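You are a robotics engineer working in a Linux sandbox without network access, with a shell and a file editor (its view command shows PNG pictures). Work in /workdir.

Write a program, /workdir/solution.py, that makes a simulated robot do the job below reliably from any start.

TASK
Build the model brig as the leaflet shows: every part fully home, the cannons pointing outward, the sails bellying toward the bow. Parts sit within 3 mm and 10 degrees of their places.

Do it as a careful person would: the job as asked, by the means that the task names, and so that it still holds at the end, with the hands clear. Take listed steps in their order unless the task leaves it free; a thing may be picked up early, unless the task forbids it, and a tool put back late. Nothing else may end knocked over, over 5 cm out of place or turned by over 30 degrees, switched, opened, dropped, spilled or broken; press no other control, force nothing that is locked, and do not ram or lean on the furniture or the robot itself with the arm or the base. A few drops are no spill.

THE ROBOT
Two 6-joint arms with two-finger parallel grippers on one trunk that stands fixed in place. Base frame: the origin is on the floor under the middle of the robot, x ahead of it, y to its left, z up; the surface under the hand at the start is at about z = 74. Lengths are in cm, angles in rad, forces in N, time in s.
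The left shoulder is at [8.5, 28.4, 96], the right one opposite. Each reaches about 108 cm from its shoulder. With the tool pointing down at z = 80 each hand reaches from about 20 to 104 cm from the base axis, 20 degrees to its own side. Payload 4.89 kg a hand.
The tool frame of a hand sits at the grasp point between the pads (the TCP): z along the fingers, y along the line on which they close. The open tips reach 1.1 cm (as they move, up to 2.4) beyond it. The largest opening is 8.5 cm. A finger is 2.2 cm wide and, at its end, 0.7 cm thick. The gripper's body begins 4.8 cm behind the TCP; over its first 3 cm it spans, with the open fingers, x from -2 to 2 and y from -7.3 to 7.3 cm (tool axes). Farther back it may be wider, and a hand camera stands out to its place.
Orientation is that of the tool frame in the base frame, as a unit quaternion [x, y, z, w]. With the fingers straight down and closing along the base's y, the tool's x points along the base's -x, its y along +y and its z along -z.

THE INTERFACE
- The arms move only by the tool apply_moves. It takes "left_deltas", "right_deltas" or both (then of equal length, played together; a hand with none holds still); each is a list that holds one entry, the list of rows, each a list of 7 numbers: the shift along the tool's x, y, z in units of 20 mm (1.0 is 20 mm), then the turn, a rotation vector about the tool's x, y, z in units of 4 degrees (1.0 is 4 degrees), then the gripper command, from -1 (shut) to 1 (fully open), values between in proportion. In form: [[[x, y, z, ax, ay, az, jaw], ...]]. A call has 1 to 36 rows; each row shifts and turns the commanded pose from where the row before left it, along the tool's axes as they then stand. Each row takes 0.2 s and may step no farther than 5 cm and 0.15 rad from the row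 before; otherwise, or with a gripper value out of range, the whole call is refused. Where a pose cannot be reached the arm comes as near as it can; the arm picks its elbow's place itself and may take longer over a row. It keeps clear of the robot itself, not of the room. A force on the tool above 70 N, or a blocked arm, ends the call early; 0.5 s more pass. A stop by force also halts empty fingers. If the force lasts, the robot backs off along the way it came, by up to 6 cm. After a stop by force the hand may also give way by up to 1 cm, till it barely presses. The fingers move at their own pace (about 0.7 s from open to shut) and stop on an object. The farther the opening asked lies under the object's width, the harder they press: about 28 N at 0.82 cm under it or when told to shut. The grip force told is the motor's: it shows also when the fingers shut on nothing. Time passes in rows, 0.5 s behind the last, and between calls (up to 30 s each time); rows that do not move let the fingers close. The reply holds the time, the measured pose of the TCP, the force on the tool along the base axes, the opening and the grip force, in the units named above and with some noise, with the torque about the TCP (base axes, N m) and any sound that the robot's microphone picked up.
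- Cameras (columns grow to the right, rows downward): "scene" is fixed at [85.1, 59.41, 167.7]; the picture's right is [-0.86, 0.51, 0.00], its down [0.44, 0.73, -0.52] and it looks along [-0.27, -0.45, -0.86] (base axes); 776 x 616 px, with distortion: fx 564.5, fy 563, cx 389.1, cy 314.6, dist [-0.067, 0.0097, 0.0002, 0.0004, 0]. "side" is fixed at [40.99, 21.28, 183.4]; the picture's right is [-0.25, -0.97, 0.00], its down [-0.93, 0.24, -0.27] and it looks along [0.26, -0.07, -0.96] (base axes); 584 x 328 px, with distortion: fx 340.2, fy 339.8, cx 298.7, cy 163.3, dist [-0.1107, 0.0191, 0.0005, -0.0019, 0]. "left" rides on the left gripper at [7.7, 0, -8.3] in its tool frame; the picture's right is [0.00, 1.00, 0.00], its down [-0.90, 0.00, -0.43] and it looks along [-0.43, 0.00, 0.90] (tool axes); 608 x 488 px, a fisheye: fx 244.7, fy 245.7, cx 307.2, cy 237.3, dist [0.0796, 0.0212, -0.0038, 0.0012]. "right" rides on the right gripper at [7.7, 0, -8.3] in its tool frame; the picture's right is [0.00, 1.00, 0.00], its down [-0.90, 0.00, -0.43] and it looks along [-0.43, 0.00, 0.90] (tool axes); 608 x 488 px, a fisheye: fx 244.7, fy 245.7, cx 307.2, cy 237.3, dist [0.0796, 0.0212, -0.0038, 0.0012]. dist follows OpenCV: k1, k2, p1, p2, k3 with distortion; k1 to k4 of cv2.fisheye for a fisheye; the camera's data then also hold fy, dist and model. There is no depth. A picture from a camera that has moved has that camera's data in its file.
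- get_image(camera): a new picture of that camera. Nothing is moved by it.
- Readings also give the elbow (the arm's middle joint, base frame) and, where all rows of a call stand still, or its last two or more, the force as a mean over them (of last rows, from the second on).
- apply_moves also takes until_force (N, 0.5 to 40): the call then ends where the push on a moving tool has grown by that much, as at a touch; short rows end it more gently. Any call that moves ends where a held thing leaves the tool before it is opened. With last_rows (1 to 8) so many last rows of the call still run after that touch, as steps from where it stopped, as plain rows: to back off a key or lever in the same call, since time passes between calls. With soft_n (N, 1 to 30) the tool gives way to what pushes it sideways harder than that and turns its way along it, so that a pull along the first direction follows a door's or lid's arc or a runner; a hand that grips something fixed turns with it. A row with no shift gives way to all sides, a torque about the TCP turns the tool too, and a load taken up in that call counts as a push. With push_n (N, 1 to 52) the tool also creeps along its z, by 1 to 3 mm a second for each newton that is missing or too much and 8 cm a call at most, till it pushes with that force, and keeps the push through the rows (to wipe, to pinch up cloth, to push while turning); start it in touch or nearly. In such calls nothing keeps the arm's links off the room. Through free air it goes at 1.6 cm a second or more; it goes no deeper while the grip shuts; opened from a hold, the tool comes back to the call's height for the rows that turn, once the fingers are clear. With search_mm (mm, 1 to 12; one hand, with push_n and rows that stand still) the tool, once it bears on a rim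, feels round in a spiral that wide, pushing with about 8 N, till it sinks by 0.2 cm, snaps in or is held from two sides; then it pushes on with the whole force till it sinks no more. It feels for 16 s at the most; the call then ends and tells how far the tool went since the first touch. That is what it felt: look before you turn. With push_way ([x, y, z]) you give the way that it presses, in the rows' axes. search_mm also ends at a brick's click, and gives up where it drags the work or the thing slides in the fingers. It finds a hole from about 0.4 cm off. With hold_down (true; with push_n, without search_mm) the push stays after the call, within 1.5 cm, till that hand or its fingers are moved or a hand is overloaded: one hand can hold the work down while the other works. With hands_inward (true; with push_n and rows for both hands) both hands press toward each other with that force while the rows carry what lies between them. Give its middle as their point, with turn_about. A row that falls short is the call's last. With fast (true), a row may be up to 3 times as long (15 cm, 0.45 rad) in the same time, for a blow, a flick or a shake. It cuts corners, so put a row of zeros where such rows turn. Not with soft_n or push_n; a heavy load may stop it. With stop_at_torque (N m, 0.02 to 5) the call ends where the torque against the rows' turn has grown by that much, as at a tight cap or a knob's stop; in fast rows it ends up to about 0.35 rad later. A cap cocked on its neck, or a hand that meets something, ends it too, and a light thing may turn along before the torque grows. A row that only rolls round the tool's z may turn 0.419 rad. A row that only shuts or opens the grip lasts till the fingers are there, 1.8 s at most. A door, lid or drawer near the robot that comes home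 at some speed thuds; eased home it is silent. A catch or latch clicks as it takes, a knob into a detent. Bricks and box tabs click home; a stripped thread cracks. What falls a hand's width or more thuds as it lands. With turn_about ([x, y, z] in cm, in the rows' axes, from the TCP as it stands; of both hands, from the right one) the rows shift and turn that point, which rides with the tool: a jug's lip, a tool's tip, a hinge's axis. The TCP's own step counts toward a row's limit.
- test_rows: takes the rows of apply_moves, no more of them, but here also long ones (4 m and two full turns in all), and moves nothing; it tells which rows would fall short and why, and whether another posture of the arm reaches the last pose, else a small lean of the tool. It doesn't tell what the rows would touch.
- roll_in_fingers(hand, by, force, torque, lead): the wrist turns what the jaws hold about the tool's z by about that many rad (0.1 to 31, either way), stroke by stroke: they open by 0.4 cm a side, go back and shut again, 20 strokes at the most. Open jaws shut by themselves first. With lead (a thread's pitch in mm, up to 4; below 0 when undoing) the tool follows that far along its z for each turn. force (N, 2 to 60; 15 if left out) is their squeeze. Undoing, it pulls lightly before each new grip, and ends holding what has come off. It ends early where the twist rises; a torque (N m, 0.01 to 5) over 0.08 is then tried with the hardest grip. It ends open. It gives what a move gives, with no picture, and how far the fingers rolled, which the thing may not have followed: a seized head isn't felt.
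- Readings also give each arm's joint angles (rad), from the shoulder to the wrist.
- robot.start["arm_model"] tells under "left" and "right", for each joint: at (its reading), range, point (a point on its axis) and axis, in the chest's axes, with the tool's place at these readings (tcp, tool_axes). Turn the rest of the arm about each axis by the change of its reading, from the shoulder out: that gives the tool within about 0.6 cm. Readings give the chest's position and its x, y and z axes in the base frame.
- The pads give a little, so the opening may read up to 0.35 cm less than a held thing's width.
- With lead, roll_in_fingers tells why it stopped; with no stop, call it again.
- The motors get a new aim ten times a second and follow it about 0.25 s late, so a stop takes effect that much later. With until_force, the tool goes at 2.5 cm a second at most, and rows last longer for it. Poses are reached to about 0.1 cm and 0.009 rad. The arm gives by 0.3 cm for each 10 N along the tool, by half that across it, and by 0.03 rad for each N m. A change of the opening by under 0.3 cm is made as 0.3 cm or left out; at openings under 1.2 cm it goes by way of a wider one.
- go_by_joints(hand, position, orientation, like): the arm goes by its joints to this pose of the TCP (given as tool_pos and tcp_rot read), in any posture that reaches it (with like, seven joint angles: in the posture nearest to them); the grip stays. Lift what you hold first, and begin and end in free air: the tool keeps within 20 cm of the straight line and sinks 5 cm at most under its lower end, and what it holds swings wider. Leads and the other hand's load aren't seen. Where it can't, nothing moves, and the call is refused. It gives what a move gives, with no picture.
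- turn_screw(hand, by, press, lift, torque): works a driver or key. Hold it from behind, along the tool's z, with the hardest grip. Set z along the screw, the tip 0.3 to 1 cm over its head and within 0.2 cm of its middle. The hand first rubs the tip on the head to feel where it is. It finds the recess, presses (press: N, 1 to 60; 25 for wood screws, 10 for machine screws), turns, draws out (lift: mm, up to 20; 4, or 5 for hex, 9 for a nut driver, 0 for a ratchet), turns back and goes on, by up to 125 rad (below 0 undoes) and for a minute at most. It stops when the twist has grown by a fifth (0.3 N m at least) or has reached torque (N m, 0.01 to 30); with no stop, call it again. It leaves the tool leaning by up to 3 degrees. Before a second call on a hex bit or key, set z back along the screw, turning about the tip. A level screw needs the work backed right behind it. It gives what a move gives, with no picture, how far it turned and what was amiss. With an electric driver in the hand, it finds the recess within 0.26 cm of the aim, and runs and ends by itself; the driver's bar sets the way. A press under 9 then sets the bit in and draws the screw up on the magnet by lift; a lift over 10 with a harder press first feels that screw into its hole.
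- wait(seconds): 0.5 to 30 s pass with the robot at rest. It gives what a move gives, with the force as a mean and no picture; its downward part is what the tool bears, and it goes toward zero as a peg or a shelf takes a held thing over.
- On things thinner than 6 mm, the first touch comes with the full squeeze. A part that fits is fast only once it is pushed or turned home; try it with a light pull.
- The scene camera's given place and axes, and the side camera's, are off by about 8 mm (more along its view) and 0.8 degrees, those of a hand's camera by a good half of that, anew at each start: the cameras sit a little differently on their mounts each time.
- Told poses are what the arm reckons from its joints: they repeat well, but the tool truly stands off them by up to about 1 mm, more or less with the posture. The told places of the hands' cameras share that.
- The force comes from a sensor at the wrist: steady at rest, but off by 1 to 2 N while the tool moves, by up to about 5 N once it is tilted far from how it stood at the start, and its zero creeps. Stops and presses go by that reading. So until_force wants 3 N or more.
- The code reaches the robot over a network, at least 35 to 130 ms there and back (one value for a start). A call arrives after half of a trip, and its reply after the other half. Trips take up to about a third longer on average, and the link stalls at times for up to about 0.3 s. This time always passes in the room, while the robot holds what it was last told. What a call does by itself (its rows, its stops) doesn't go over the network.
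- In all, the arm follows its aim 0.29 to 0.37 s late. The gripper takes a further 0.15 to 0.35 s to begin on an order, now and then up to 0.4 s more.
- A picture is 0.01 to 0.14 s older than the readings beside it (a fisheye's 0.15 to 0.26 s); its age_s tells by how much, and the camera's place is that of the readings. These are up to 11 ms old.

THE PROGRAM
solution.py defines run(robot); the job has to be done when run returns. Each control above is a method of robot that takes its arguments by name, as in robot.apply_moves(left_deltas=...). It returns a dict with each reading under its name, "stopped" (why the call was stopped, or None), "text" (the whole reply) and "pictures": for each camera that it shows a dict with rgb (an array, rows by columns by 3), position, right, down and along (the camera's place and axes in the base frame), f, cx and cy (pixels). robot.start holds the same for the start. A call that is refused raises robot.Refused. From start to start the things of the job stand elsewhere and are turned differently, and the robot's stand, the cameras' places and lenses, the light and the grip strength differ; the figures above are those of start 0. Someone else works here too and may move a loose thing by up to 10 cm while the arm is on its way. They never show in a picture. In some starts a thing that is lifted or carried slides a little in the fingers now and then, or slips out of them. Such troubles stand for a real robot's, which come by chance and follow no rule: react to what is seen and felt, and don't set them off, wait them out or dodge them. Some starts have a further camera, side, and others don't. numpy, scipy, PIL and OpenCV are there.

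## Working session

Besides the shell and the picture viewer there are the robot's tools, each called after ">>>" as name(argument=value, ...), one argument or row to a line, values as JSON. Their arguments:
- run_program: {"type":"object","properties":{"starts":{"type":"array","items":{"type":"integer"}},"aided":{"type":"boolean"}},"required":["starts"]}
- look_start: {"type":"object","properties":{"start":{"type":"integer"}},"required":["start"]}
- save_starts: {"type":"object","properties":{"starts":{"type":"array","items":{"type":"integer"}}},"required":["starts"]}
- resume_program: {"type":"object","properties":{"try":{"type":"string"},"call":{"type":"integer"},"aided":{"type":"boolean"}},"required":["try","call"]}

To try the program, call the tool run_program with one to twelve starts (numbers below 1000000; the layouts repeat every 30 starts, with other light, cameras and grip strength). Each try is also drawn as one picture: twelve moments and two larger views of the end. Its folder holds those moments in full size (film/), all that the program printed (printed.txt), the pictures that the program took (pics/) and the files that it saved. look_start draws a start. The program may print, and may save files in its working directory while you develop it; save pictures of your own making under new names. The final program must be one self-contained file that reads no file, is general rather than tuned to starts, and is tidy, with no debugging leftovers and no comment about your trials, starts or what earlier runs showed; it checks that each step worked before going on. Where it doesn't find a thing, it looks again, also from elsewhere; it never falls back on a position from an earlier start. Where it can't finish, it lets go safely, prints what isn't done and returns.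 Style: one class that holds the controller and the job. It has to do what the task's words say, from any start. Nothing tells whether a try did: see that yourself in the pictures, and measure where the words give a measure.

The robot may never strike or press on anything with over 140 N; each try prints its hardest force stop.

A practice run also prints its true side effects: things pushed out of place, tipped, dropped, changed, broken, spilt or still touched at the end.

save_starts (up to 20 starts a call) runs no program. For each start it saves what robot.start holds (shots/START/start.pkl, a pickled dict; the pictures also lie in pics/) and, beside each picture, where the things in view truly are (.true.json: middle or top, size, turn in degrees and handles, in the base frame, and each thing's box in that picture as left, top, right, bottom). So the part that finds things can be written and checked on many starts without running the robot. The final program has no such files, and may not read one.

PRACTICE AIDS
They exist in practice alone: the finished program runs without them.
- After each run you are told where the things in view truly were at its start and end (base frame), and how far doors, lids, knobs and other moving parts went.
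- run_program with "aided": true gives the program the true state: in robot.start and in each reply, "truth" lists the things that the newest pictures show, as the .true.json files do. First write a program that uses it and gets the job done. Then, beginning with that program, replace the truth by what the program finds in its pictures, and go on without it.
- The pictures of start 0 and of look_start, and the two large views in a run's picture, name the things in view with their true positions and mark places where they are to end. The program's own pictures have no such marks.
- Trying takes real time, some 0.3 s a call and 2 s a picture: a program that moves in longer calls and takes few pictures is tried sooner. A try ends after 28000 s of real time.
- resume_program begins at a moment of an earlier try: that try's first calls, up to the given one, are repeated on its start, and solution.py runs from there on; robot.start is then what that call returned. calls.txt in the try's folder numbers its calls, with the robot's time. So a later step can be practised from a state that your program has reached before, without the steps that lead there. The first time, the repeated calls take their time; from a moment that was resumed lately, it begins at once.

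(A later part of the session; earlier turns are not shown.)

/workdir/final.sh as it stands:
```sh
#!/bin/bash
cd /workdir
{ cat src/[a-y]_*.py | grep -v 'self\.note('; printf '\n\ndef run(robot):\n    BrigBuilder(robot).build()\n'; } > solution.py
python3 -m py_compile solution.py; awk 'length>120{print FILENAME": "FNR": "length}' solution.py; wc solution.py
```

```bash
cd /workdir && ./final.sh && sed -n 1,420p solution.py
```

```text
  1951  12747 101896 solution.py
"""Builds the model brig of the leaflet with a two-armed robot.

Every part has a shape model. The hand cameras find the parts by fitting these models to their
pictures, a planner picks the hand and the grip that suit both the part and its seat, and the
part is eased into the seat by touch. Lengths are in cm, poses are 4 x 4 matrices.
"""
import contextlib
import functools
import itertools
from types import SimpleNamespace as Record

import cv2
import numpy as np
from scipy.spatial import ConvexHull, KDTree
from scipy.spatial.transform import Rotation

cv2.setNumThreads(1)
X, Y, Z = np.eye(3)
HANDS = ('left', 'right')


# ---------------------------------------------------------------------------------- poses

def norm(v):
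    return np.sqrt((v * v).sum(-1))


def unit(v):
    return v / (norm(v)[..., None] + 1e-12)


def pose(at=(0, 0, 0), turn=(0, 0, 0)):
    """The pose with this place and this rotation vector."""
    out = np.eye(4)
    out[:3, :3] = cv2.Rodrigues(np.array(turn, float))[0]
    out[:3, 3] = at
    return out


def spin(axis, degrees):
    return pose(turn=np.radians(degrees) * axis)


def swing(start, end):
    """The smallest rotation that takes one direction to another."""
    axis = np.cross(start, end)
    angle = np.arctan2(norm(axis), start @ end)
    return pose(turn=angle * unit(axis if norm(axis) > 1e-9 else np.cross(start, (0.6, 0.8, 0))))


def nudged(place, shift=(0, 0, 0), turn=(0, 0, 0), about=None):
    """A pose turned about a point (its own origin if none is given) and shifted, in outer axes."""
    about = place[:3, 3] if about is None else about
    return pose(about + shift, turn) @ pose(-about) @ place


def inverse(p):
    out = np.eye(4)
    out[:3, :3] = p[:3, :3].T
    out[:3, 3] = -p[:3, 3] @ p[:3, :3]
    return out


def carry(p, points):
    """Points of a frame, seen from the frame in which it has the pose p, or each of a stack of poses."""
    return points @ p[..., :3, :3].swapaxes(-1, -2) + (p[:3, 3] if p.ndim == 2 else p[:, None, :3, 3])


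def turn_of(p):
    return Rotation.from_matrix(p[:3, :3]).as_rotvec()


def angle_between(a, b):
    """The angle between two poses, in degrees."""
    return np.degrees(np.arccos(np.clip(((a[:3, :3] * b[:3, :3]).sum() - 1) / 2, -1, 1)))


# --------------------------------------------------------------------------------- shapes

# For each paint: how far its hue scatters, and its colour from deep shade to full light.
PAINTS = {'red': (0.16, (40, 16, 9), (80, 20, 12), (125, 35, 25), (150, 90, 70)),
          'brass': (0.13, (70, 45, 8), (120, 88, 20), (150, 120, 45), (200, 180, 110)),
          'black': (0.09, (15, 12, 10), (46, 43, 36), (80, 72, 60), (115, 112, 105)),
          'brown': (0.09, (40, 26, 14), (85, 58, 37), (120, 92, 67), (160, 135, 110)),
          'tan': (0.07, (95, 66, 32), (140, 108, 62), (184, 155, 108), (215, 195, 150)),
          'white': (0.05, (95, 92, 78), (150, 152, 140), (192, 185, 175), (230, 228, 222)),
          'blue': (0.08, (30, 52, 95), (55, 93, 158), (75, 105, 160), (115, 135, 175)),
          'cloth': (0.05, (72, 76, 50), (112, 102, 72), (145, 130, 99), (175, 155, 120), (195, 187, 160),
                    (245, 225, 200)),
          'wheel': (0.08, (60, 38, 16), (100, 70, 35), (130, 100, 58), (160, 130, 85)),
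          'mat': (0.05, (20, 40, 25), (42, 74, 50), (70, 115, 92), (100, 145, 122)),
          'table': (0.045, (135, 100, 68), (190, 155, 120), (215, 175, 140), (215, 200, 175)),
          'shadow': (0.06, (35, 20, 10), (57, 35, 20)),
          'print': (0.1, (192, 185, 175))}


def box(sx, sy, z0, z1, x=0.0, y=0.0):
    return np.array(list(itertools.product((x - sx / 2, x + sx / 2), (y - sy / 2, y + sy / 2), (z0, z1))))


def lathe(profile, start=(0, 0, 0), axis=Z, sides=16):
    """Rings (distance along the axis, radius) round an axis."""
    u = unit(np.cross(axis, Y if abs(axis[1]) < 0.9 else X))
    a = np.arange(sides)[:, None] * 2 * np.pi / sides
    ring = np.cos(a) * u + np.sin(a) * np.cross(axis, u)
    return np.concatenate([np.array(start) + t * axis + r * ring for t, r in profile])


def peg(side, z0, z1, taper):
    """A square peg whose end at z1 is chamfered."""
    tip = side - 1.2 * abs(taper)
    return np.vstack([box(side, side, z0, z1 - taper), box(tip, tip, z1, z1)])


def mirrored(points, axis):
    return np.vstack([points, np.array(points) * (1 - 2 * axis)])


def make_solid(pieces):
    """A rigid body made of convex pieces, each given by its corners."""
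    hulls = [ConvexHull(piece) for piece in pieces]
    faces = [np.unique(hull.equations.round(4) + 0.0, axis=0, return_inverse=True) for hull in hulls]
    corners = np.vstack(pieces)
    middle = (corners.min(0) + corners.max(0)) / 2
    return Record(hulls=hulls, face_of=[f[1].ravel() for f in faces], corners=corners, middle=middle,
                  planes=np.vstack([f[0] for f in faces]).astype(np.float32),
                  first=np.cumsum([0] + [len(f[0]) for f in faces[:-1]]), radius=norm(corners - middle).max())


def distance(solid, points):
    """How far points lie outside a solid (a little too short off its corners)."""
    above = solid.planes[:, :3] @ points.astype(np.float32).T + solid.planes[:, 3:]
    return np.min([piece.max(0) for piece in np.split(above, solid.first[1:])], axis=0)


def hides(solid, points, eye, grown=-0.015):
    """Which points the solid, grown by so much, hides from the eye."""
    out = np.zeros(len(points), bool)
    near = np.flatnonzero(norm(np.cross(unit(points - eye), solid.middle - eye)) < solid.radius + 0.3)
    if len(near):
        offset = solid.planes[:, 3] - np.float32(grown)
        a = points[near].astype(np.float32) @ solid.planes[:, :3].T + offset
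        b = solid.planes[:, :3] @ eye.astype(np.float32) + offset
        t = a / (a - b + np.float32(1e-9))
        enters = np.maximum.reduceat(np.where(a > 0, np.where(b > 0, 2, t), 0), solid.first, axis=1)
        leaves = np.minimum.reduceat(np.where((a <= 0) & (b > 0), t, 1), solid.first, axis=1)
        out[near] = (enters < leaves).any(1)
    return out


def edge_points(hull, face_of, planes, spacing):
    """Rows of point, way along the edge, its two faces and whether it is a sharp one."""
    rows = []
    for i, j in zip(*np.nonzero(face_of[:, None] < face_of[hull.neighbors])):
        f, g = face_of[i], face_of[hull.neighbors[i, j]]
        a, b = hull.points[np.delete(hull.simplices[i], j)]
        count = max(1, round(norm(b - a) / spacing))
        rest = [*unit(b - a), f, g, planes[f, :3] @ planes[g, :3] < 0.8]
        rows += [[*(a + (k + 0.5) / count * (b - a)), *rest] for k in range(count)]
    return np.array(rows)


def skin_points(hull, spacing):
    """Rows of point, normal and the area that it stands for."""
    a, b, c = hull.points[hull.simplices].transpose(1, 0, 2)
    area = norm(np.cross(b - a, c - a)) / 2
    k = np.arange(max(6, round(area.sum() / spacing ** 2)))
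    i = np.searchsorted(np.cumsum(area), (k + 0.5) / len(k) * area.sum())
    u, v = np.sqrt((k * 0.7549 + 0.5) % 1)[:, None], ((k * 0.5698 + 0.5) % 1)[:, None]
    at = a[i] + u * (b[i] - a[i] + v * (c[i] - b[i]))
    return np.c_[at, hull.equations[i, :3], np.full(len(k), area.sum() / len(k))]


def make_shape(pieces, spacing):
    """A solid of painted pieces, with points spread over its edges and its skin."""
    shape = make_solid([corners for corners, _ in pieces])
    edges, skin = [], []
    for hull, face_of, first, (_, paint) in zip(shape.hulls, shape.face_of, shape.first, pieces):
        edges.append(edge_points(hull, face_of + first, shape.planes, min(spacing, 0.5) / 2))
        rows = skin_points(hull, spacing)
        skin.append(np.c_[rows, np.full(len(rows), list(PAINTS).index(paint))])
    edges, skin = np.vstack(edges), np.vstack(skin)
    edges = edges[distance(shape, edges[:, :3]) > -0.02]
    skin = skin[distance(shape, skin[:, :3] + 0.01 * skin[:, 3:6]) > 0]
    cloud = np.vstack([edges[edges[:, 8] > 0, :3], skin[:, :3], shape.corners])
    shape.cloud = cloud[np.unique(np.round(cloud / spacing), axis=0, return_index=True)[1]]
    shared = KDTree(edges[:, :3]).query(edges[:, :3], 2)[0][:, 1] < 1e-6
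    edges = edges[~shared]
    shape.edge_at, shape.edge_way = edges[:, :3], edges[:, 3:6]
    shape.edge_faces, shape.edge_sharp = edges[:, 6:8].astype(int), edges[:, 8] > 0
    shape.skin_at, shape.skin_way = skin[:, :3], skin[:, 3:6]
    shape.skin_area, shape.skin_paint = skin[:, 6], skin[:, 7].astype(int)
    shape.pieces, shape.shown = pieces, None
    return shape


def outline(shape, eye):
    """The edge points that show from the eye, and the ways along them."""
    front = (shape.planes[:, :3] @ eye + shape.planes[:, 3] > 0)[shape.edge_faces]
    i = np.flatnonzero((front[:, 0] != front[:, 1]) | (front[:, 0] & shape.edge_sharp))
    i = i[~hides(shape, shape.edge_at[i], eye)]
    return shape.edge_at[i], shape.edge_way[i]


ROUND = np.array([[np.sqrt(1 - z * z) * np.cos(2.4 * k), np.sqrt(1 - z * z) * np.sin(2.4 * k), z]
                  for k, z in enumerate(np.linspace(-0.993, 0.993, 140))], np.float32)


def shown_areas(shape, ways, pick):
    """How much of the picked skin points' areas shows to eyes far out along these ways."""
    if shape.shown is None:
        shape.shown = np.float32(np.maximum(ROUND @ shape.skin_way.T, 0) * shape.skin_area)
        for way, areas in zip(ROUND, shape.shown):
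            i = np.flatnonzero(areas)
            areas[i] *= ~hides(shape, shape.skin_at[i], shape.middle + 40 * way)
    return shape.shown[:, pick][(ways @ ROUND.T).argmax(-1)]


# -------------------------------------------------------------------------------- the kit

TABLE_TOP, MAT_TOP, DECK_TOP = 74.0, 74.8, 82.1
MAT_HALF, TABLE_LIP, EDGE_BERTH = np.array([17.0, 44.0]), 2.2, 9.0

# The deck's pockets in the hull's frame (x to the bow): middle and size.
POCKETS = {'helm': [(-16.80, 0, 1.86, 2.06)], 'deck house': [(-11.70, 0, 4.65, 4.06)],
           'boat': [(1.33, 0, 3.64, 1.85)], 'mast': [(10.09, 0, 0.98, 0.98), (-6.72, 0, 0.98, 0.98)],
           'cannon': [(x, y, 1.64, 2.44) for x in (5.58, -2.91) for y in (2.9, -2.9)]}
GUNWALE = np.array([(-18.9, 3.3), (-14.6, 4.25), (-9.7, 4.85), (-4.9, 5.2), (0, 5.28), (4.9, 5.2),
                    (9.7, 4.72), (14.6, 3.5), (17.5, 1.95), (19.8, 0.3)])


def hull_pieces():
    def ring(z, length=1.0, beam=1.0):
        return mirrored(np.c_[GUNWALE * (length, beam), np.full(len(GUNWALE), z)], Y)
    pieces = [(np.vstack([ring(0, 0.99, 0.97), ring(-0.1)]), 'tan'),
              (np.vstack([ring(-0.1, 1.005, 1.03), ring(-2.5, 0.98, 1.03), ring(-6, 0.8, 0.6)]), 'black'),
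              (box(30.2, 9.2, -7.3, -6.1), 'black'), (box(2.4, 0.5, -5.5, -1.5, -19.2), 'black'),
              (lathe([(0, 0.85), (1.4, 0.8)], (14.4, 0, 0), sides=8), 'brown'),
              (lathe([(0, 0.36), (10.2, 0.25)], (16.3, 0, 0.8), unit(np.array([4, 0, 1])), 6), 'brown')]
    outer, inner = ring(0), ring(0, 0.975, 0.92)
    order = [*range(len(GUNWALE)), *range(2 * len(GUNWALE) - 1, len(GUNWALE) - 1, -1)]
    for pair in zip(order, np.roll(order, 1)):
        foot = np.vstack([outer[list(pair)], inner[list(pair)]])
        pieces.append((np.vstack([foot, foot + 0.7 * Z]), 'brown'))
    return pieces + [(box(sx, sy, -0.05, 0.004, x, y), 'brown') for row in POCKETS.values() for x, y, sx, sy in row]


def leaflet_pieces():
    return [(mirrored([(0, 21.2, 0), (14.8, 21.2, 26), (22, 21.2, 0)], Y), 'print')]


def cannon_pieces():
    barrel = lathe([(-1.35, 0.05), (-1.23, 0.3), (-0.94, 0.42), (2.6, 0.29)], (0, 0, 1.98), Y, 12)
    wheels = [(lathe([(-0.84, 0.4), (0.84, 0.4)], (0, y, 0.9), X, 10), 'black') for y in (-0.7, 0.7)]
    return [(box(1.6, 2.4, 0, 1.6), 'red'), (barrel, 'brass')] + wheels


def boat_pieces():
    def oval(profile, length, beam):
        return lathe(profile, sides=24) * (length, beam, 1)
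    return [(box(3.6, 1.8, 0, 1.15), 'brown'), (oval([(1.15, 0.55), (1.6, 0.98), (2.37, 1)], 2.96, 1.11), 'white'),
            (oval([(2.27, 1), (2.38, 1)], 2.68, 0.9), 'black')] + \
           [(box(0.5, 1.7, 2.3, 2.42, x), 'tan') for x in (-1.3, 0, 1.3)]


def house_pieces():
    roof = np.vstack([box(5.0, 4.2, 3.0, 3.24), box(4.72, 3.92, 3.4, 3.4)])
    return [(box(4.6, 4.0, 0, 3.0), 'white'), (roof, 'blue'), (box(1.78, 1.38, 3.4, 3.75), 'brown'),
            (box(4.64, 1.0, 0.78, 2.6), 'brown')] + \
           [(box(0.71, 4.04, 1.7, 2.48, x), 'black') for x in (-1.29, 0, 1.29)]


def helm_pieces():
    wheel = [(lathe([(-x, radius), (x, radius)], (0, 0, 2.6), X, sides), 'wheel')
             for x, radius, sides in ((0.13, 1.22, 16), (0.55, 0.13, 8))]
    posts = [(box(0.39, 1.05, 1.0, 3.07, x), 'brown') for x in (-0.705, 0.705)]
    return [(box(1.8, 2.0, 0, 1.0), 'brown')] + wheel + posts


def mast_pieces():
    bands = [(lathe([(z - 0.09, 0.62), (z + 0.09, 0.62)], sides=12), 'black') for z in (3.9, 5.9, 7.7)]
    return [(peg(0.92, 2.2, 0, -0.2), 'black'), (lathe([(2.2, 0.93), (2.5, 0.93)]), 'black'),
            (lathe([(2.5, 0.61), (8.8, 0.58)], sides=12), 'tan'), (box(1.65, 1.65, 8.8, 9.05), 'white'),
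            (peg(0.8, 9.05, 12.2, 0.2), 'white')] + bands


def topmast_pieces():
    return [(lathe([(0, 1.7), (0.4, 1.7)], sides=24), 'black'), (box(1.6, 1.6, 0.4, 1.6), 'white'),
            (box(1.57, 1.57, 1.6, 2.0), 'black'), (lathe([(2.0, 0.46), (6.27, 0.45)], sides=12), 'tan'),
            (box(1.35, 1.35, 6.27, 6.5), 'white'), (peg(0.6, 6.5, 9.5, 0.3), 'white')]


def sail_pieces(collar, span, drop):
    ahead = collar / 2 + 0.25
    yard = lathe([(-span, 0.2), (0, 0.31), (span, 0.2)], (ahead, 0, 0.88), Y, 10)
    u, v = np.meshgrid(np.linspace(-1, 1, 7), np.linspace(0, 1, 5))
    net = np.dstack([ahead + 0.11 + 1.33 * np.sin(2.2 * v) * (1 - 0.63 * u * u), span * u * (0.889 + 0.093 * v),
                     0.62 - drop * v * (1 - 0.132 * v * (1 - u * u))])
    cloths = [(net[i:i + 3, j:j + 2].reshape(-1, 3), 'cloth') for i in (0, 2) for j in range(6)]
    return [(box(collar, collar, 0, 1.66), 'brown'), (yard, 'brown')] + cloths


def pennant_pieces():
    flag = np.vstack([box(0, 0.12, 2.66, 3.86, 0.15), box(0, 0.12, 3.18, 3.22, 3.27)])
    return [(box(1.4, 1.4, 0, 1.78), 'brown'), (lathe([(1.78, 0.14), (4.0, 0.14)], sides=8), 'tan'), (flag, 'red')]


def make_kind(name, pieces, symmetry, depth, faces, stand=None, eye_side=(0, 0, 0)):
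    """A kind of part.

    symmetry: in how many ways it fits its seat; depth: how far it slides in; faces: where to grip
    it (closing axis, width, middle, half breadth, half height, reluctance); stand: the pieces of what
    it is kept on and how high it sits there; eye_side: from where its seat shows past it.
    """
    return Record(name=name, shape=make_shape(pieces, 0.3), depth=depth, faces=faces, eye_side=np.array(eye_side),
                  variants=[spin(Z, 360 / symmetry * i) for i in range(symmetry)],
                  stand=stand and Record(shape=make_shape(stand[0], 0.4), place=pose(-stand[1] * Z)),
                  grips=None, rests=None, alike=[], failed=[], last_seen=[])


def make_kinds():
    def square(width, z, half_height, reluctance):
        return [(axis, width, (0, 0, z), width / 2, half_height, reluctance) for axis in (X, Y)]

    def pole(width, z, half_height):
        return [(unit(axis), width, (0, 0, z), 0.2, half_height, 1.5) for axis in (X, Y, X + Y, X - Y)]

    def sail(name, collar, span, drop):
        post = [(lathe([(0, 0.6), (5.22, 0.6)], sides=10), 'tan')]
        return make_kind(name, sail_pieces(collar, span, drop), 1, 3.1,
                         [(Y, collar, (0, 0, 0.83), collar / 2, 0.83, 0),
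                          (Z, 1.66, (0, 0, 0.83), collar / 2, collar / 2, 2.7)], (post, 5.22), -X)

    sails = [sail('wide sail', 1.64, 7.1, 4.56), sail('narrow sail', 1.44, 5.3, 4.21)]
    for kind in sails:
        kind.alike = sails
    kinds = [make_kind('cannon', cannon_pieces(), 1, 0.5,
                       [(X, 1.6, (0, 0, 0.8), 1.2, 0.8, 0), (Y, 4.1, (0, 0.7, 1.98), 0.25, 0.25, 2.7),
                        (Z, 2.37, (0, 0, 1.19), 0.9, 0.3, 2.7)]),
             make_kind('boat', boat_pieces(), 2, 0.5,
                       [(Y, 2.2, (0, 0, 1.9), 0.9, 0.45, 0), (X, 5.9, (0, 0, 1.95), 0.25, 0.4, 2.7),
                        (Z, 2.4, (0, 0, 1.2), 0.8, 1.5, 2.7)]),
             make_kind('deck house', house_pieces(), 2, 0.5,
                       [(Y, 4.2, (0, 0, 2.6), 1.5, 0.65, 0), (X, 5.0, (0, 0, 2.6), 1.5, 0.65, 0.4),
                        (Z, 3.7, (0, 0, 1.85), 0.7, 0.9, 2.7)]),
             make_kind('helm', helm_pieces(), 2, 0.5,
                       [(X, 1.8, (0, 0, 2.0), 0.52, 1.05, 0), (Y, 2.9, (0, 0, 2.65), 0.2, 0.3, 2.7),
                        (Z, 4.0, (0, 0, 2.0), 0.3, 0.3, 2.7)]),
             make_kind('mast', mast_pieces(), 4, 2.1, square(0.8, 10.5, 1.45, 0) + pole(1.2, 6.0, 1.5),
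                       ([(box(3, 3, 0, 2.2), 'tan')], 0)),
             make_kind('topmast', topmast_pieces(), 4, 1.4,
                       square(0.6, 7.85, 1.35, 0) + square(1.6, 1.2, 0.8, 1) + pole(0.92, 4.1, 1.2)),
             make_kind('pennant', pennant_pieces(), 1, 1.35, square(1.4, 0.9, 0.88, 0))]
    return {kind.name: kind for kind in kinds + sails}


def make_seats(kinds):
    """The leaflet's steps, each a list of seats: for which kind, where on the hull, and on top of which seats."""
    def on_deck(name):
        return [Record(kind=kinds[name], under=[], part=None,
                       offset=pose((x, y, -kinds[name].depth)) @ spin(Z, 180 * (y < 0)))
                for x, y, _, _ in POCKETS[name]]

    def above(name, height, *steps):
        return [Record(kind=kinds[name], under=under, part=None, offset=nudged(under[0].offset, height * Z))
                for under in zip(*steps)]

    masts = on_deck('mast')
    wide_sails = above('wide sail', 9.08, masts)
    topmasts = above('topmast', 10.82, masts, wide_sails)
    narrow_sails = above('narrow sail', 6.5, topmasts)
    return [on_deck('cannon'), on_deck('boat'), on_deck('deck house'), on_deck('helm'), masts, wide_sails, topmasts,
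            narrow_sails, above('pennant', 8.16, topmasts, narrow_sails)]


# ------------------------------------------------------------------------------- the arms

CAMERA = np.array([7.7, 0, -8.3])
DOWN = np.diag([-1.0, 1, -1, 1])
FULL_OPENING = 8.5
GOOD_GRIP, POOR_GRIP = 2.6, 7.0


def tip_of(opening):
    """How far the fingertips reach beyond the TCP."""
    return np.sqrt(5.75 ** 2 - (opening / 2 - 0.57) ** 2) - 3.3


def hand_solid(opening):
    """Fingers, gripper, wrist, the camera and the casing opposite it, in the tool's frame."""
    return _hand_solid(round(float(np.clip(opening, 0, FULL_OPENING)), 1))


@functools.lru_cache(maxsize=None)
def _hand_solid(opening):
    y, z = opening / 2, tip_of(opening)
    pad = [(1.1, y, z), (1.1, y + 0.75, z), (1.1, y, z - 3.75), (1.1, y + 0.75, z - 3.75)]
    back = [(0.8, y + 0.75, z - 0.6), (0.8, y + 1.3, z - 2.2), (0.8, y + 1.4, z - 4), (0.8, y + 0.6, z - 4)]
    links = [(1.95, y + 0.5, z - 4.2), (1.95, y + 1.6, z - 3.7), (1.95, y + 3.2, z - 4.6), (1.95, y + 3.2, z - 5.7),
             (1.95, 0.6, -8), (1.95, 6.2 + y / 4, -7.5), (1.95, 5.5, -10.5)]
    fingers = [mirrored(piece, X) * (1, side, 1) for piece in (pad, back, links) for side in (1, -1)]
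    body = np.vstack([box(4, 4, -4.8, -4.8), lathe([(-7.5, 3.9), (-14, 4.1)], sides=8)])
    camera = np.vstack([box(4.2, 4.4, -11.5, -9.0, 8.4), box(2, 4.4, -7.9, -7.9, 9.0), box(2, 4, -13.5, -11, 3.5)])
    casing = np.vstack([box(3, 4, -13.3, -7.8, -4.6), box(1, 1.2, -17.5, -17.5, -4.7)])
    solid = make_solid(fingers + [body, lathe([(-14, 4.4), (-30, 4.8)], sides=8), camera, casing])
    solid.screen = make_solid(fingers + [body])
    return solid


def arm_posture(hand, tool):
    """The elbow, the wrist's two joints, the hand's roll and the reach to spare.

    None if the pose is out of reach or brings the wrist too near the trunk.
    """
    side = 1 if hand == 'right' else -1
    base, along = np.array([6.0, -42.0 * side, 96.0]), tool[:3, 2]
    wrist = tool[:3, 3] - 24.2 * along
    x, y, _ = wrist - base
    if np.hypot(x, y) < 25:
        return None
```

```bash
cd /workdir && rm -rf old/src14 && cp -r src old/src14 && cp solution.py old/final14.py && grep -n "note\|open(\|imwrite\|truth\|print(" solution.py
```

```text
1941:            print('The robot refused a move:', refusal)
1947:        print('Not fitted: ' + ', '.join(undone) if undone else 'The brig is built.')
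```

>>> run_program(
  starts=[135,136,137,138,139,140,141,142,143,144],
)

```text
start 135: the program ran to its end; ended at 839 s after 401 calls; force stops 0; side effects: none; picture: runs/033_start135/film.png
truly, at the start (base frame, cm): ship cannon middle [60.4, 0.5, 76.1], turned 90.0 degrees; ship cannon middle [69.9, 46.0, 74.8], turned -114.0 degrees; ship cannon middle [66.4, 6.3, 76.1], turned 44.0 degrees; ship cannon middle [60.7, 4.4, 76.1], turned -81.0 degrees; deck house middle [57.3, -18.6, 76.7], turned -142.0 degrees; ship boat middle [61.4, -5.2, 76.0], turned -128.0 degrees; ship helm middle [55.0, -5.0, 76.8], turned -106.0 degrees; thick mast middle [81.0, -32.0, 80.9], turned -90.0 degrees; wide sail middle [78.0, 36.2, 78.9], turned -90.0 degrees; topmast middle [64.5, -28.2, 79.5], turned -144.0 degrees; narrow sail middle [62.0, 36.2, 79.1], turned -90.0 degrees; pennant middle [75.3, -43.7, 76.8], turned -4.0 degrees; thick mast middle [81.0, -39.0, 80.9], turned -90.0 degrees; wide sail middle [78.0, 28.7, 78.9], turned -90.0 degrees; topmast middle [68.2, -34.7, 79.5], turned -114.0 degrees; narrow sail middle [62.0, 28.7, 79.1], turned -90.0 degrees
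truly, at the end (base frame, cm): ship cannon middle [78.7, 4.5, 82.9], turned 90.0 degrees; ship cannon middle [71.3, -4.0, 82.9], turned -90.0 degrees; ship cannon middle [78.7, -4.0, 82.9], turned 91.0 degrees; ship cannon middle [71.3, 4.5, 82.9], turned -91.0 degrees; deck house middle [75.0, 13.3, 83.5], turned 90.0 degrees; ship boat middle [75.0, 0.3, 82.8], turned -90.0 degrees; ship helm middle [75.0, 18.4, 83.6], turned -90.0 degrees; thick mast middle [75.0, 8.3, 86.1], turned -90.0 degrees; wide sail middle [75.0, -9.4, 88.0], turned -90.0 degrees; topmast middle [75.0, 8.2, 95.6], turned -180.0 degrees; narrow sail middle [75.0, 7.4, 96.4], turned -90.0 degrees; pennant middle [75.0, -10.1, 101.0], turned -90.0 degrees; thick mast middle [75.0, -8.5, 86.1], turned -90.0 degrees; wide sail middle [75.0, 7.4, 88.0], turned -88.0 degrees; topmast middle [75.0, -8.6, 95.6], turned -90.0 degrees; narrow sail middle [75.0, -9.5, 96.4], turned -90.0 degrees
The brig is built.

start 136: the program ran to its end; ended at 915 s after 444 calls; force stops 0; side effects: none; picture: runs/033_start136/film.png
truly, at the start (base frame, cm): ship cannon middle [60.4, 14.6, 76.1], turned 151.0 degrees; ship cannon middle [62.2, 25.2, 76.1], turned -65.0 degrees; ship cannon middle [65.7, 15.0, 76.1], turned -88.0 degrees; ship cannon middle [68.9, 9.3, 76.1], turned -33.0 degrees; deck house middle [61.4, -1.5, 76.7], turned -105.0 degrees; ship boat middle [69.4, 2.0, 76.0], turned -90.0 degrees; ship helm middle [68.9, -16.8, 76.8], turned 150.0 degrees; thick mast middle [86.0, -27.0, 80.9], turned -90.0 degrees; wide sail middle [83.0, 41.2, 78.9], turned -90.0 degrees; topmast middle [91.7, -33.8, 79.5], turned -94.0 degrees; narrow sail middle [67.0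, 41.2, 79.1], turned -90.0 degrees; pennant middle [73.8, -26.5, 76.8], turned 3.0 degrees; thick mast middle [86.0, -34.0, 80.9], turned -90.0 degrees; wide sail middle [83.0, 33.7, 78.9], turned -90.0 degrees; topmast middle [64.8, -34.9, 79.5], turned 135.0 degrees; narrow sail middle [67.0, 33.7, 79.1], turned -90.0 degrees
truly, at the end (base frame, cm): ship cannon middle [83.7, 9.5, 82.9], turned 90.0 degrees; ship cannon middle [76.3, 9.5, 82.9], turned -90.0 degrees; ship cannon middle [76.3, 1.0, 82.9], turned -90.0 degrees; ship cannon middle [83.7, 1.0, 82.9], turned 90.0 degrees; deck house middle [80.0, 18.3, 83.5], turned -90.0 degrees; ship boat middle [80.0, 5.3, 82.8], turned 90.0 degrees; ship helm middle [80.0, 23.4, 83.6], turned -90.0 degrees; thick mast middle [80.0, 13.3, 86.1], turned -90.0 degrees; wide sail middle [80.1, -4.3, 88.0], turned -90.0 degrees; topmast middle [80.0, 13.2, 95.6], turned -90.0 degrees; narrow sail middle [80.0, 12.3, 96.4], turned -90.0 degrees; pennant middle [80.1, -5.0, 101.0], turned -90.0 degrees; thick mast middle [80.0, -3.5, 86.1], turned -90.0 degrees; wide sail middle [80.0, 12.4, 88.0], turned -90.0 degrees; topmast middle [80.0, -3.6, 95.6], turned 180.0 degrees; narrow sail middle [80.0, -4.4, 96.4], turned -90.0 degrees
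The brig is built.

start 137: the program ran to its end; ended at 965 s after 468 calls; force stops 0; side effects: none; picture: runs/033_start137/film.png
truly, at the start (base frame, cm): ship cannon middle [46.0, 7.4, 74.8], turned -172.0 degrees; ship cannon middle [50.7, 29.2, 76.1], turned 65.0 degrees; ship cannon middle [58.4, 26.3, 76.1], turned -87.0 degrees; ship cannon middle [58.7, 19.9, 76.1], turned 14.0 degrees; deck house middle [60.3, -0.4, 76.7], turned 3.0 degrees; ship boat middle [56.1, 8.3, 76.0], turned -106.0 degrees; ship helm middle [54.2, 1.3, 76.8], turned 66.0 degrees; thick mast middle [76.0, -17.0, 80.9], turned -90.0 degrees; wide sail middle [73.0, 51.2, 78.9], turned -90.0 degrees; topmast middle [55.0, -27.9, 79.5], turned -78.0 degrees; narrow sail middle [57.0, 51.2, 79.1], turned -90.0 degrees; pennant middle [60.9, -14.6, 76.8], turned 151.0 degrees; thick mast middle [76.0, -24.0, 80.9], turned -90.0 degrees; wide sail middle [73.0, 43.7, 78.9], turned -90.0 degrees; topmast middle [49.3, -17.4, 79.5], turned -178.0 degrees; narrow sail middle [57.0, 43.7, 79.1], turned -90.0 degrees
truly, at the end (base frame, cm): ship cannon middle [66.3, 19.5, 82.9], turned -90.0 degrees; ship cannon middle [73.7, 11.0, 82.9], turned 90.0 degrees; ship cannon middle [66.3, 11.0, 82.9], turned -90.0 degrees; ship cannon middle [73.7, 19.5, 82.9], turned 90.0 degrees; deck house middle [70.0, 28.3, 83.5], turned -91.0 degrees; ship boat middle [70.0, 15.2, 82.8], turned -90.0 degrees; ship helm middle [70.0, 33.4, 83.6], turned 90.0 degrees; thick mast middle [70.0, 23.3, 86.1], turned -90.0 degrees; wide sail middle [70.0, 22.4, 88.0], turned -90.0 degrees; topmast middle [70.0, 6.4, 95.6], turned -90.0 degrees; narrow sail middle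 [70.1, 22.3, 96.4], turned -90.0 degrees; pennant middle [70.1, 5.0, 101.0], turned -90.0 degrees; thick mast middle [70.0, 6.5, 86.1], turned -90.0 degrees; wide sail middle [70.0, 5.6, 88.0], turned -90.0 degrees; topmast middle [70.0, 23.2, 95.6], turned -90.0 degrees; narrow sail middle [70.1, 5.6, 96.4], turned -90.0 degrees
The brig is built.

start 138: the program ran to its end; ended at 801 s after 382 calls; force stops 0; side effects: none; picture: runs/033_start138/film.png
truly, at the start (base frame, cm): ship cannon middle [48.9, 8.5, 76.1], turned -23.0 degrees; ship cannon middle [59.0, 14.1, 76.1], turned -45.0 degrees; ship cannon middle [61.2, 7.1, 76.1], turned 90.0 degrees; ship cannon middle [55.7, 4.4, 76.1], turned -81.0 degrees; deck house middle [49.8, -6.4, 76.7], turned 78.0 degrees; ship boat middle [57.6, -1.5, 76.0], turned -87.0 degrees; ship helm middle [61.1, -11.1, 76.8], turned 137.0 degrees; thick mast middle [76.0, -32.0, 80.9], turned -90.0 degrees; wide sail middle [73.0, 36.2, 78.9], turned -90.0 degrees; topmast middle [69.1, -29.8, 79.5], turned -37.0 degrees; narrow sail middle [57.0, 36.2, 79.1], turned -90.0 degrees; pennant middle [58.5, -42.3, 76.8], turned -36.0 degrees; thick mast middle [76.0, -39.0, 80.9], turned -90.0 degrees; wide sail middle [73.0, 28.7, 78.9], turned -90.0 degrees; topmast middle [69.4, -38.1, 79.5], turned 115.0 degrees; narrow sail middle [57.0, 28.7, 79.1], turned -90.0 degrees
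truly, at the end (base frame, cm): ship cannon middle [66.4, -4.1, 82.9], turned -90.0 degrees; ship cannon middle [73.7, -4.0, 82.9], turned 90.0 degrees; ship cannon middle [73.7, 4.5, 82.9], turned 90.0 degrees; ship cannon middle [66.3, 4.5, 82.9], turned -90.0 degrees; deck house middle [70.1, 13.2, 83.5], turned 90.0 degrees; ship boat middle [70.0, 0.3, 82.8], turned -90.0 degrees; ship helm middle [70.0, 18.4, 83.6], turned 90.0 degrees; thick mast middle [70.0, -8.5, 86.1], turned -90.0 degrees; wide sail middle [70.0, 7.4, 88.0], turned -90.0 degrees; topmast middle [70.1, 8.2, 95.5], turned 0.0 degrees; narrow sail middle [70.1, 7.4, 96.4], turned -90.0 degrees; pennant middle [70.1, -10.0, 101.0], turned -90.0 degrees; thick mast middle [70.0, 8.3, 86.1], turned -90.0 degrees; wide sail middle [70.0, -9.4, 88.0], turned -90.0 degrees; topmast middle [70.0, -8.6, 95.6], turned 90.0 degrees; narrow sail middle [70.1, -9.4, 96.4], turned -90.0 degrees
The brig is built.

start 139: the program ran to its end; ended at 994 s after 468 calls; force stops 0; side effects: none; picture: runs/033_start139/film.png
truly, at the start (base frame, cm): ship cannon middle [42.8, 37.7, 76.1], turned -162.0 degrees; ship cannon middle [53.9, -6.0, 76.1], turned 179.0 degrees; ship cannon middle [51.0, 18.1, 76.1], turned -76.0 degrees; ship cannon middle [53.8, 13.7, 76.1], turned 59.0 degrees; deck house middle [47.6, -2.9, 76.7], turned -153.0 degrees; ship boat middle [51.5, 6.5, 76.0], turned -84.0 degrees; ship helm middle [45.0, -10.8, 76.8], turned -135.0 degrees; thick mast middle [71.0, -22.0, 80.9], turned -90.0 degrees; wide sail middle [68.0, 46.2, 78.9], turned -90.0 degrees; topmast middle [64.7, -19.0, 79.5], turned 163.0 degrees; narrow sail middle [52.0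, 46.2, 79.1], turned -90.0 degrees; pennant middle [57.7, -23.0, 76.8], turned 117.0 degrees; thick mast middle [71.0, -29.0, 80.9], turned -90.0 degrees; wide sail middle [68.0, 38.7, 78.9], turned -90.0 degrees; topmast middle [59.2, -31.8, 79.5], turned 57.0 degrees; narrow sail middle [52.0, 38.7, 79.1], turned -90.0 degrees
truly, at the end (base frame, cm): ship cannon middle [68.7, 14.5, 82.9], turned 91.0 degrees; ship cannon middle [61.3, 14.5, 82.9], turned -90.0 degrees; ship cannon middle [61.4, 6.0, 82.9], turned -90.0 degrees; ship cannon middle [68.7, 6.0, 82.9], turned 90.0 degrees; deck house middle [65.0, 23.3, 83.5], turned 90.0 degrees; ship boat middle [65.0, 10.3, 82.8], turned -90.0 degrees; ship helm middle [65.1, 28.4, 83.6], turned -90.0 degrees; thick mast middle [65.0, 1.5, 86.1], turned 180.0 degrees; wide sail middle [65.1, 17.4, 88.0], turned -90.0 degrees; topmast middle [65.1, 18.2, 95.6], turned -180.0 degrees; narrow sail middle [65.1, 17.3, 96.4], turned -90.0 degrees; pennant middle [65.0, 16.8, 101.0], turned -90.0 degrees; thick mast middle [65.0, 18.3, 86.1], turned 0.0 degrees; wide sail middle [65.0, 0.6, 88.0], turned -91.0 degrees; topmast middle [65.1, 1.4, 95.6], turned 90.0 degrees; narrow sail middle [65.1, 0.5, 96.4], turned -90.0 degrees
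The brig is built.

start 140: the program ran to its end; ended at 963 s after 459 calls; force stops 0; side effects: none; picture: runs/033_start140/film.png
truly, at the start (base frame, cm): ship cannon middle [51.6, 57.1, 76.1], turned 45.0 degrees; ship cannon middle [43.6, 44.1, 76.1], turned -3.0 degrees; ship cannon middle [56.1, 22.5, 76.1], turned -93.0 degrees; ship cannon middle [51.0, 17.9, 76.1], turned -134.0 degrees; deck house middle [45.2, 8.7, 76.7], turned 69.0 degrees; ship boat middle [54.7, 10.0, 76.0], turned 147.0 degrees; ship helm middle [45.3, -5.5, 76.8], turned -113.0 degrees; thick mast middle [71.0, -17.0, 80.9], turned -90.0 degrees; wide sail middle [68.0, 51.2, 78.9], turned -90.0 degrees; topmast middle [66.2, -16.3, 79.5], turned 37.0 degrees; narrow sail middle [52.0, 51.2, 79.1], turned -90.0 degrees; pennant middle [44.6, -23.4, 76.8], turned 179.0 degrees; thick mast middle [71.0, -24.0, 80.9], turned -90.0 degrees; wide sail middle [68.0, 43.7, 78.9], turned -90.0 degrees; topmast middle [83.7, -9.3, 75.0], turned 94.0 degrees; narrow sail middle [52.0, 43.7, 79.1], turned -90.0 degrees
truly, at the end (base frame, cm): ship cannon middle [68.7, 11.0, 82.9], turned 90.0 degrees; ship cannon middle [68.7, 19.5, 82.9], turned 90.0 degrees; ship cannon middle [61.3, 11.0, 82.9], turned -90.0 degrees; ship cannon middle [61.3, 19.5, 82.9], turned -90.0 degrees; deck house middle [65.0, 28.3, 83.5], turned 90.0 degrees; ship boat middle [65.0, 15.2, 82.8], turned -90.0 degrees; ship helm middle [65.0, 33.4, 83.6], turned -90.0 degrees; thick mast middle [65.0, 23.3, 86.1], turned -90.0 degrees; wide sail middle [65.0, 22.4, 88.0], turned -90.0 degrees; topmast middle [65.0, 6.4, 95.6], turned 0.0 degrees; narrow sail middle [65.1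, 22.4, 96.4], turned -90.0 degrees; pennant middle [65.1, 5.0, 101.0], turned -90.0 degrees; thick mast middle [65.0, 6.5, 86.1], turned -90.0 degrees; wide sail middle [65.0, 5.6, 88.0], turned -90.0 degrees; topmast middle [65.0, 23.2, 95.5], turned 0.0 degrees; narrow sail middle [65.0, 5.6, 96.4], turned -90.0 degrees
The brig is built.

start 141: the program ran to its end; ended at 871 s after 423 calls; force stops 0; side effects: none; picture: runs/033_start141/film.png
truly, at the start (base frame, cm): ship cannon middle [44.1, 27.1, 76.1], turned -177.0 degrees; ship cannon middle [61.5, 59.1, 75.3], turned -3.0 degrees; ship cannon middle [50.7, 25.0, 76.1], turned -88.0 degrees; ship cannon middle [50.9, 20.6, 76.1], turned 60.0 degrees; deck house middle [44.0, 3.0, 76.7], turned -67.0 degrees; ship boat middle [51.5, 11.5, 76.0], turned -84.0 degrees; ship helm middle [54.6, 1.9, 76.8], turned 135.0 degrees; thick mast middle [71.0, -17.0, 80.9], turned -90.0 degrees; wide sail middle [68.0, 51.2, 78.9], turned -90.0 degrees; topmast middle [53.8, -26.3, 79.5], turned -62.0 degrees; narrow sail middle [52.0, 51.2, 79.1], turned -90.0 degrees; pennant middle [52.1, -12.2, 76.8], turned -127.0 degrees; thick mast middle [71.0, -24.0, 80.9], turned -90.0 degrees; wide sail middle [68.0, 43.7, 78.9], turned -90.0 degrees; topmast middle [44.9, -20.3, 79.5], turned 120.0 degrees; narrow sail middle [52.0, 43.7, 79.1], turned -90.0 degrees
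truly, at the end (base frame, cm): ship cannon middle [68.7, 19.5, 82.9], turned 91.0 degrees; ship cannon middle [61.3, 19.5, 82.9], turned -91.0 degrees; ship cannon middle [61.3, 11.0, 82.9], turned -90.0 degrees; ship cannon middle [68.7, 11.0, 82.9], turned 90.0 degrees; deck house middle [65.0, 28.3, 83.5], turned 90.0 degrees; ship boat middle [65.0, 15.3, 82.8], turned -90.0 degrees; ship helm middle [65.0, 33.4, 83.6], turned -90.0 degrees; thick mast middle [65.0, 23.3, 86.1], turned -90.0 degrees; wide sail middle [65.0, 22.4, 88.0], turned -90.0 degrees; topmast middle [65.0, 6.4, 95.6], turned -90.0 degrees; narrow sail middle [65.1, 22.4, 96.4], turned -90.0 degrees; pennant middle [65.1, 5.0, 101.0], turned -90.0 degrees; thick mast middle [65.0, 6.5, 86.1], turned -90.0 degrees; wide sail middle [65.1, 5.6, 88.0], turned -90.0 degrees; topmast middle [65.1, 23.2, 95.5], turned -180.0 degrees; narrow sail middle [65.1, 5.5, 96.4], turned -90.0 degrees
The brig is built.

start 142: the program ran to its end; ended at 983 s after 458 calls; force stops 0; side effects: none; picture: runs/033_start142/film.png
truly, at the start (base frame, cm): ship cannon middle [64.5, 19.3, 76.1], turned -52.0 degrees; ship cannon middle [60.7, 4.6, 76.1], turned -140.0 degrees; ship cannon middle [70.6, 12.1, 76.1], turned 10.0 degrees; ship cannon middle [64.7, 13.4, 76.1], turned -15.0 degrees; deck house middle [59.7, -9.1, 76.7], turned 14.0 degrees; ship boat middle [66.5, 1.5, 76.0], turned -84.0 degrees; ship helm middle [66.5, -8.7, 76.8], turned 130.0 degrees; thick mast middle [86.0, -27.0, 80.9], turned -90.0 degrees; wide sail middle [83.0, 41.2, 78.9], turned -90.0 degrees; topmast middle [67.3, -33.0, 79.5], turned -14.0 degrees; narrow sail middle [67.0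, 41.2, 79.1], turned -90.0 degrees; pennant middle [73.1, -37.2, 76.8], turned -92.0 degrees; thick mast middle [86.0, -34.0, 80.9], turned -90.0 degrees; wide sail middle [83.0, 33.7, 78.9], turned -90.0 degrees; topmast middle [59.1, -26.6, 79.5], turned -83.0 degrees; narrow sail middle [67.0, 33.7, 79.1], turned -90.0 degrees
truly, at the end (base frame, cm): ship cannon middle [76.3, 1.0, 82.9], turned -90.0 degrees; ship cannon middle [76.4, 9.5, 82.9], turned -90.0 degrees; ship cannon middle [83.7, 1.0, 82.9], turned 90.0 degrees; ship cannon middle [83.7, 9.5, 82.9], turned 91.0 degrees; deck house middle [80.0, 18.3, 83.5], turned -90.0 degrees; ship boat middle [80.0, 5.3, 82.8], turned -90.0 degrees; ship helm middle [80.0, 23.4, 83.6], turned 90.0 degrees; thick mast middle [80.0, 13.3, 86.1], turned -90.0 degrees; wide sail middle [80.0, -4.4, 88.0], turned -90.0 degrees; topmast middle [80.0, -3.6, 95.6], turned -90.0 degrees; narrow sail middle [80.1, 12.4, 96.4], turned -90.0 degrees; pennant middle [80.0, -5.0, 101.0], turned -90.0 degrees; thick mast middle [80.0, -3.5, 86.1], turned -90.0 degrees; wide sail middle [80.0, 12.4, 88.0], turned -89.0 degrees; topmast middle [80.0, 13.2, 95.6], turned 0.0 degrees; narrow sail middle [80.1, -4.4, 96.4], turned -90.0 degrees
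The brig is built.

start 143: the program ran to its end; ended at 958 s after 469 calls; force stops 0; side effects: none; picture: runs/033_start143/film.png
truly, at the start (base frame, cm): ship cannon middle [43.3, 10.3, 76.1], turned -64.0 degrees; ship cannon middle [42.6, 17.0, 76.1], turned -52.0 degrees; ship cannon middle [51.4, 4.5, 76.1], turned 120.0 degrees; ship cannon middle [50.7, -0.6, 76.1], turned -81.0 degrees; deck house middle [47.1, -17.5, 76.7], turned -7.0 degrees; ship boat middle [53.7, -8.1, 76.0], turned 89.0 degrees; ship helm middle [59.6, -52.7, 74.9], turned 135.0 degrees; thick mast middle [71.0, -37.0, 80.9], turned -90.0 degrees; wide sail middle [68.0, 31.2, 78.9], turned -90.0 degrees; topmast middle [59.7, -45.2, 79.5], turned 14.0 degrees; narrow sail middle [52.0, 31.2, 79.1], turned -90.0 degrees; pennant middle [48.6, -43.9, 76.8], turned -48.0 degrees; thick mast middle [71.0, -44.0, 80.9], turned -90.0 degrees; wide sail middle [68.0, 23.7, 78.9], turned -90.0 degrees; topmast middle [76.3, -32.2, 79.5], turned -5.0 degrees; narrow sail middle [52.0, 23.7, 79.1], turned -90.0 degrees
truly, at the end (base frame, cm): ship cannon middle [68.7, -0.5, 82.9], turned 90.0 degrees; ship cannon middle [61.3, -0.5, 82.9], turned -90.0 degrees; ship cannon middle [68.7, -9.0, 82.9], turned 90.0 degrees; ship cannon middle [61.3, -9.0, 82.9], turned -89.0 degrees; deck house middle [65.0, 8.3, 83.5], turned 90.0 degrees; ship boat middle [65.0, -4.7, 82.8], turned 90.0 degrees; ship helm middle [65.0, 13.4, 83.6], turned 90.0 degrees; thick mast middle [65.0, -13.5, 86.1], turned -90.0 degrees; wide sail middle [65.1, 2.4, 88.0], turned -90.0 degrees; topmast middle [65.0, -13.6, 95.6], turned 0.0 degrees; narrow sail middle [65.1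, 2.3, 96.4], turned -90.0 degrees; pennant middle [65.1, -15.0, 101.0], turned -90.0 degrees; thick mast middle [65.0, 3.3, 86.1], turned -90.0 degrees; wide sail middle [65.1, -14.3, 88.0], turned -90.0 degrees; topmast middle [65.0, 3.2, 95.6], turned 0.0 degrees; narrow sail middle [65.0, -14.4, 96.4], turned -90.0 degrees
The brig is built.

start 144: the program ran to its end; ended at 865 s after 412 calls; force stops 0; side effects: none; picture: runs/033_start144/film.png
truly, at the start (base frame, cm): ship cannon middle [76.0, 49.7, 75.3], turned -68.0 degrees; ship cannon middle [55.5, -9.7, 76.1], turned 40.0 degrees; ship cannon middle [55.4, 1.4, 76.1], turned 8.0 degrees; ship cannon middle [55.7, 13.8, 76.1], turned -44.0 degrees; deck house middle [43.8, -15.6, 76.7], turned 94.0 degrees; ship boat middle [51.5, 1.5, 76.0], turned -84.0 degrees; ship helm middle [50.5, -8.9, 76.8], turned 3.0 degrees; thick mast middle [71.0, -27.0, 80.9], turned -90.0 degrees; wide sail middle [68.0, 41.2, 78.9], turned -90.0 degrees; topmast middle [54.7, -21.6, 79.5], turned 139.0 degrees; narrow sail middle [52.0, 41.2, 79.1], turned -90.0 degrees; pennant middle [48.8, -26.0, 76.8], turned -17.0 degrees; thick mast middle [71.0, -34.0, 80.9], turned -90.0 degrees; wide sail middle [68.0, 33.7, 78.9], turned -90.0 degrees; topmast middle [45.3, -32.4, 79.5], turned -128.0 degrees; narrow sail middle [52.0, 33.7, 79.1], turned -90.0 degrees
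truly, at the end (base frame, cm): ship cannon middle [61.3, 1.0, 82.9], turned -90.0 degrees; ship cannon middle [68.7, 9.5, 82.9], turned 90.0 degrees; ship cannon middle [68.7, 1.0, 82.9], turned 91.0 degrees; ship cannon middle [61.3, 9.5, 82.9], turned -90.0 degrees; deck house middle [65.0, 18.3, 83.5], turned 90.0 degrees; ship boat middle [65.0, 5.3, 82.8], turned -90.0 degrees; ship helm middle [65.0, 23.4, 83.6], turned 90.0 degrees; thick mast middle [65.0, 13.3, 86.1], turned -90.0 degrees; wide sail middle [65.0, 12.4, 88.0], turned -90.0 degrees; topmast middle [65.0, 13.2, 95.6], turned -180.0 degrees; narrow sail middle [65.1, 12.3, 96.4], turned -90.0 degrees; pennant middle [65.0, -5.0, 101.0], turned -90.0 degrees; thick mast middle [65.0, -3.5, 86.1], turned -90.0 degrees; wide sail middle [65.0, -4.4, 88.0], turned -90.0 degrees; topmast middle [65.0, -3.6, 95.6], turned -90.0 degrees; narrow sail middle [65.1, -4.4, 96.4], turned -90.0 degrees
The brig is built.
```

```bash
cd /workdir && cat fin.py; ls runs/033_start135 runs/033_start135/film; ls runs/033_start135/pics | tail -8
```

```text
from lib import *
import os
def pics(run):
    F=sorted(f for f in glob.glob(f'/workdir/runs/{run}/pics/*.png') if '/000_' not in f)
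    C=[l.split() for l in open(f'/workdir/runs/{run}/calls.txt') if 'image' in l]
    out=[]
    for f,c in zip(F,C):
        p=json.load(open(f[:-4]+'.json')); p['file']=f; p['call']=int(c[0]); p['t']=float(c[1]); p['cam']=f.split('_')[-1][:-4]; out.append(p)
    return out
def view(p,mount=np.eye(4)):
    q=dict(p); q['rgb']=np.ascontiguousarray(cv2.imread(p['file'])[...,::-1]); return make_view(q,mount)
def sheet(ims,n=4,f='o.png'):
    ims=ims+[np.zeros_like(ims[0])]*(-len(ims)%n); cv2.imwrite(f,np.vstack([np.hstack(ims[i:i+n]) for i in range(0,len(ims),n)]))
def mounts(P):
    place,_=find_hull([view(p) for p in P[:2]]); M={}
    for h,a in (('right',2),('left',7)):
        V=[view(p) for p in P[a:a+5]]; hull,M[h],s=calibrate(V,find_hull(V,place)[0])
    return M,hull
if __name__=='__main__':
    P=pics(sys.argv[1]); ims=[]
    for i,p in enumerate(P):
        if int(sys.argv[2])<=p['call']<=int(sys.argv[3]):
            im=cv2.resize(cv2.imread(p['file'])[60:400,137:477],(320,320)); cv2.putText(im,f"{i} c{p['call']} {np.round(p['position']).astype(int)}",(3,14),0,0.5,(0,255,255),1); ims.append(im)
    sheet(ims,5)
runs/033_start135:
calls.txt
film
film.png
pics
printed.txt
solution.py

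runs/033_start135/film:
00_0s.png
01_24s.png
02_67s.png
03_112s.png
04_143s.png
05_204s.png
06_260s.png
07_366s.png
08_456s.png
09_571s.png
10_788s.png
11_839s.png
442_right.json
442_right.png
444_right.json
444_right.png
447_right.json
447_right.png
449_right.json
449_right.png
```

```bash
cd /workdir && cat > lastpics.py <<'E'
import sys,glob,cv2,numpy as np
rows=[]
for d in sorted(glob.glob(f'runs/{sys.argv[1]}_start*')):
    F=sorted(glob.glob(d+'/pics/*.png'))[int(sys.argv[2]) if len(sys.argv)>2 else -2]
    im=cv2.imread(F)[20:400,104:504]
    cv2.putText(im,d.split('_')[-1],(3,16),0,0.6,(0,255,255),2); rows.append(im)
rows+=[np.zeros_like(rows[0])]*(-len(rows)%4)
cv2.imwrite('o.png',np.vstack([np.hstack(rows[i:i+4]) for i in range(0,len(rows),4)]))
E
python3 lastpics.py 033 -2
```

```text
(no output)
```

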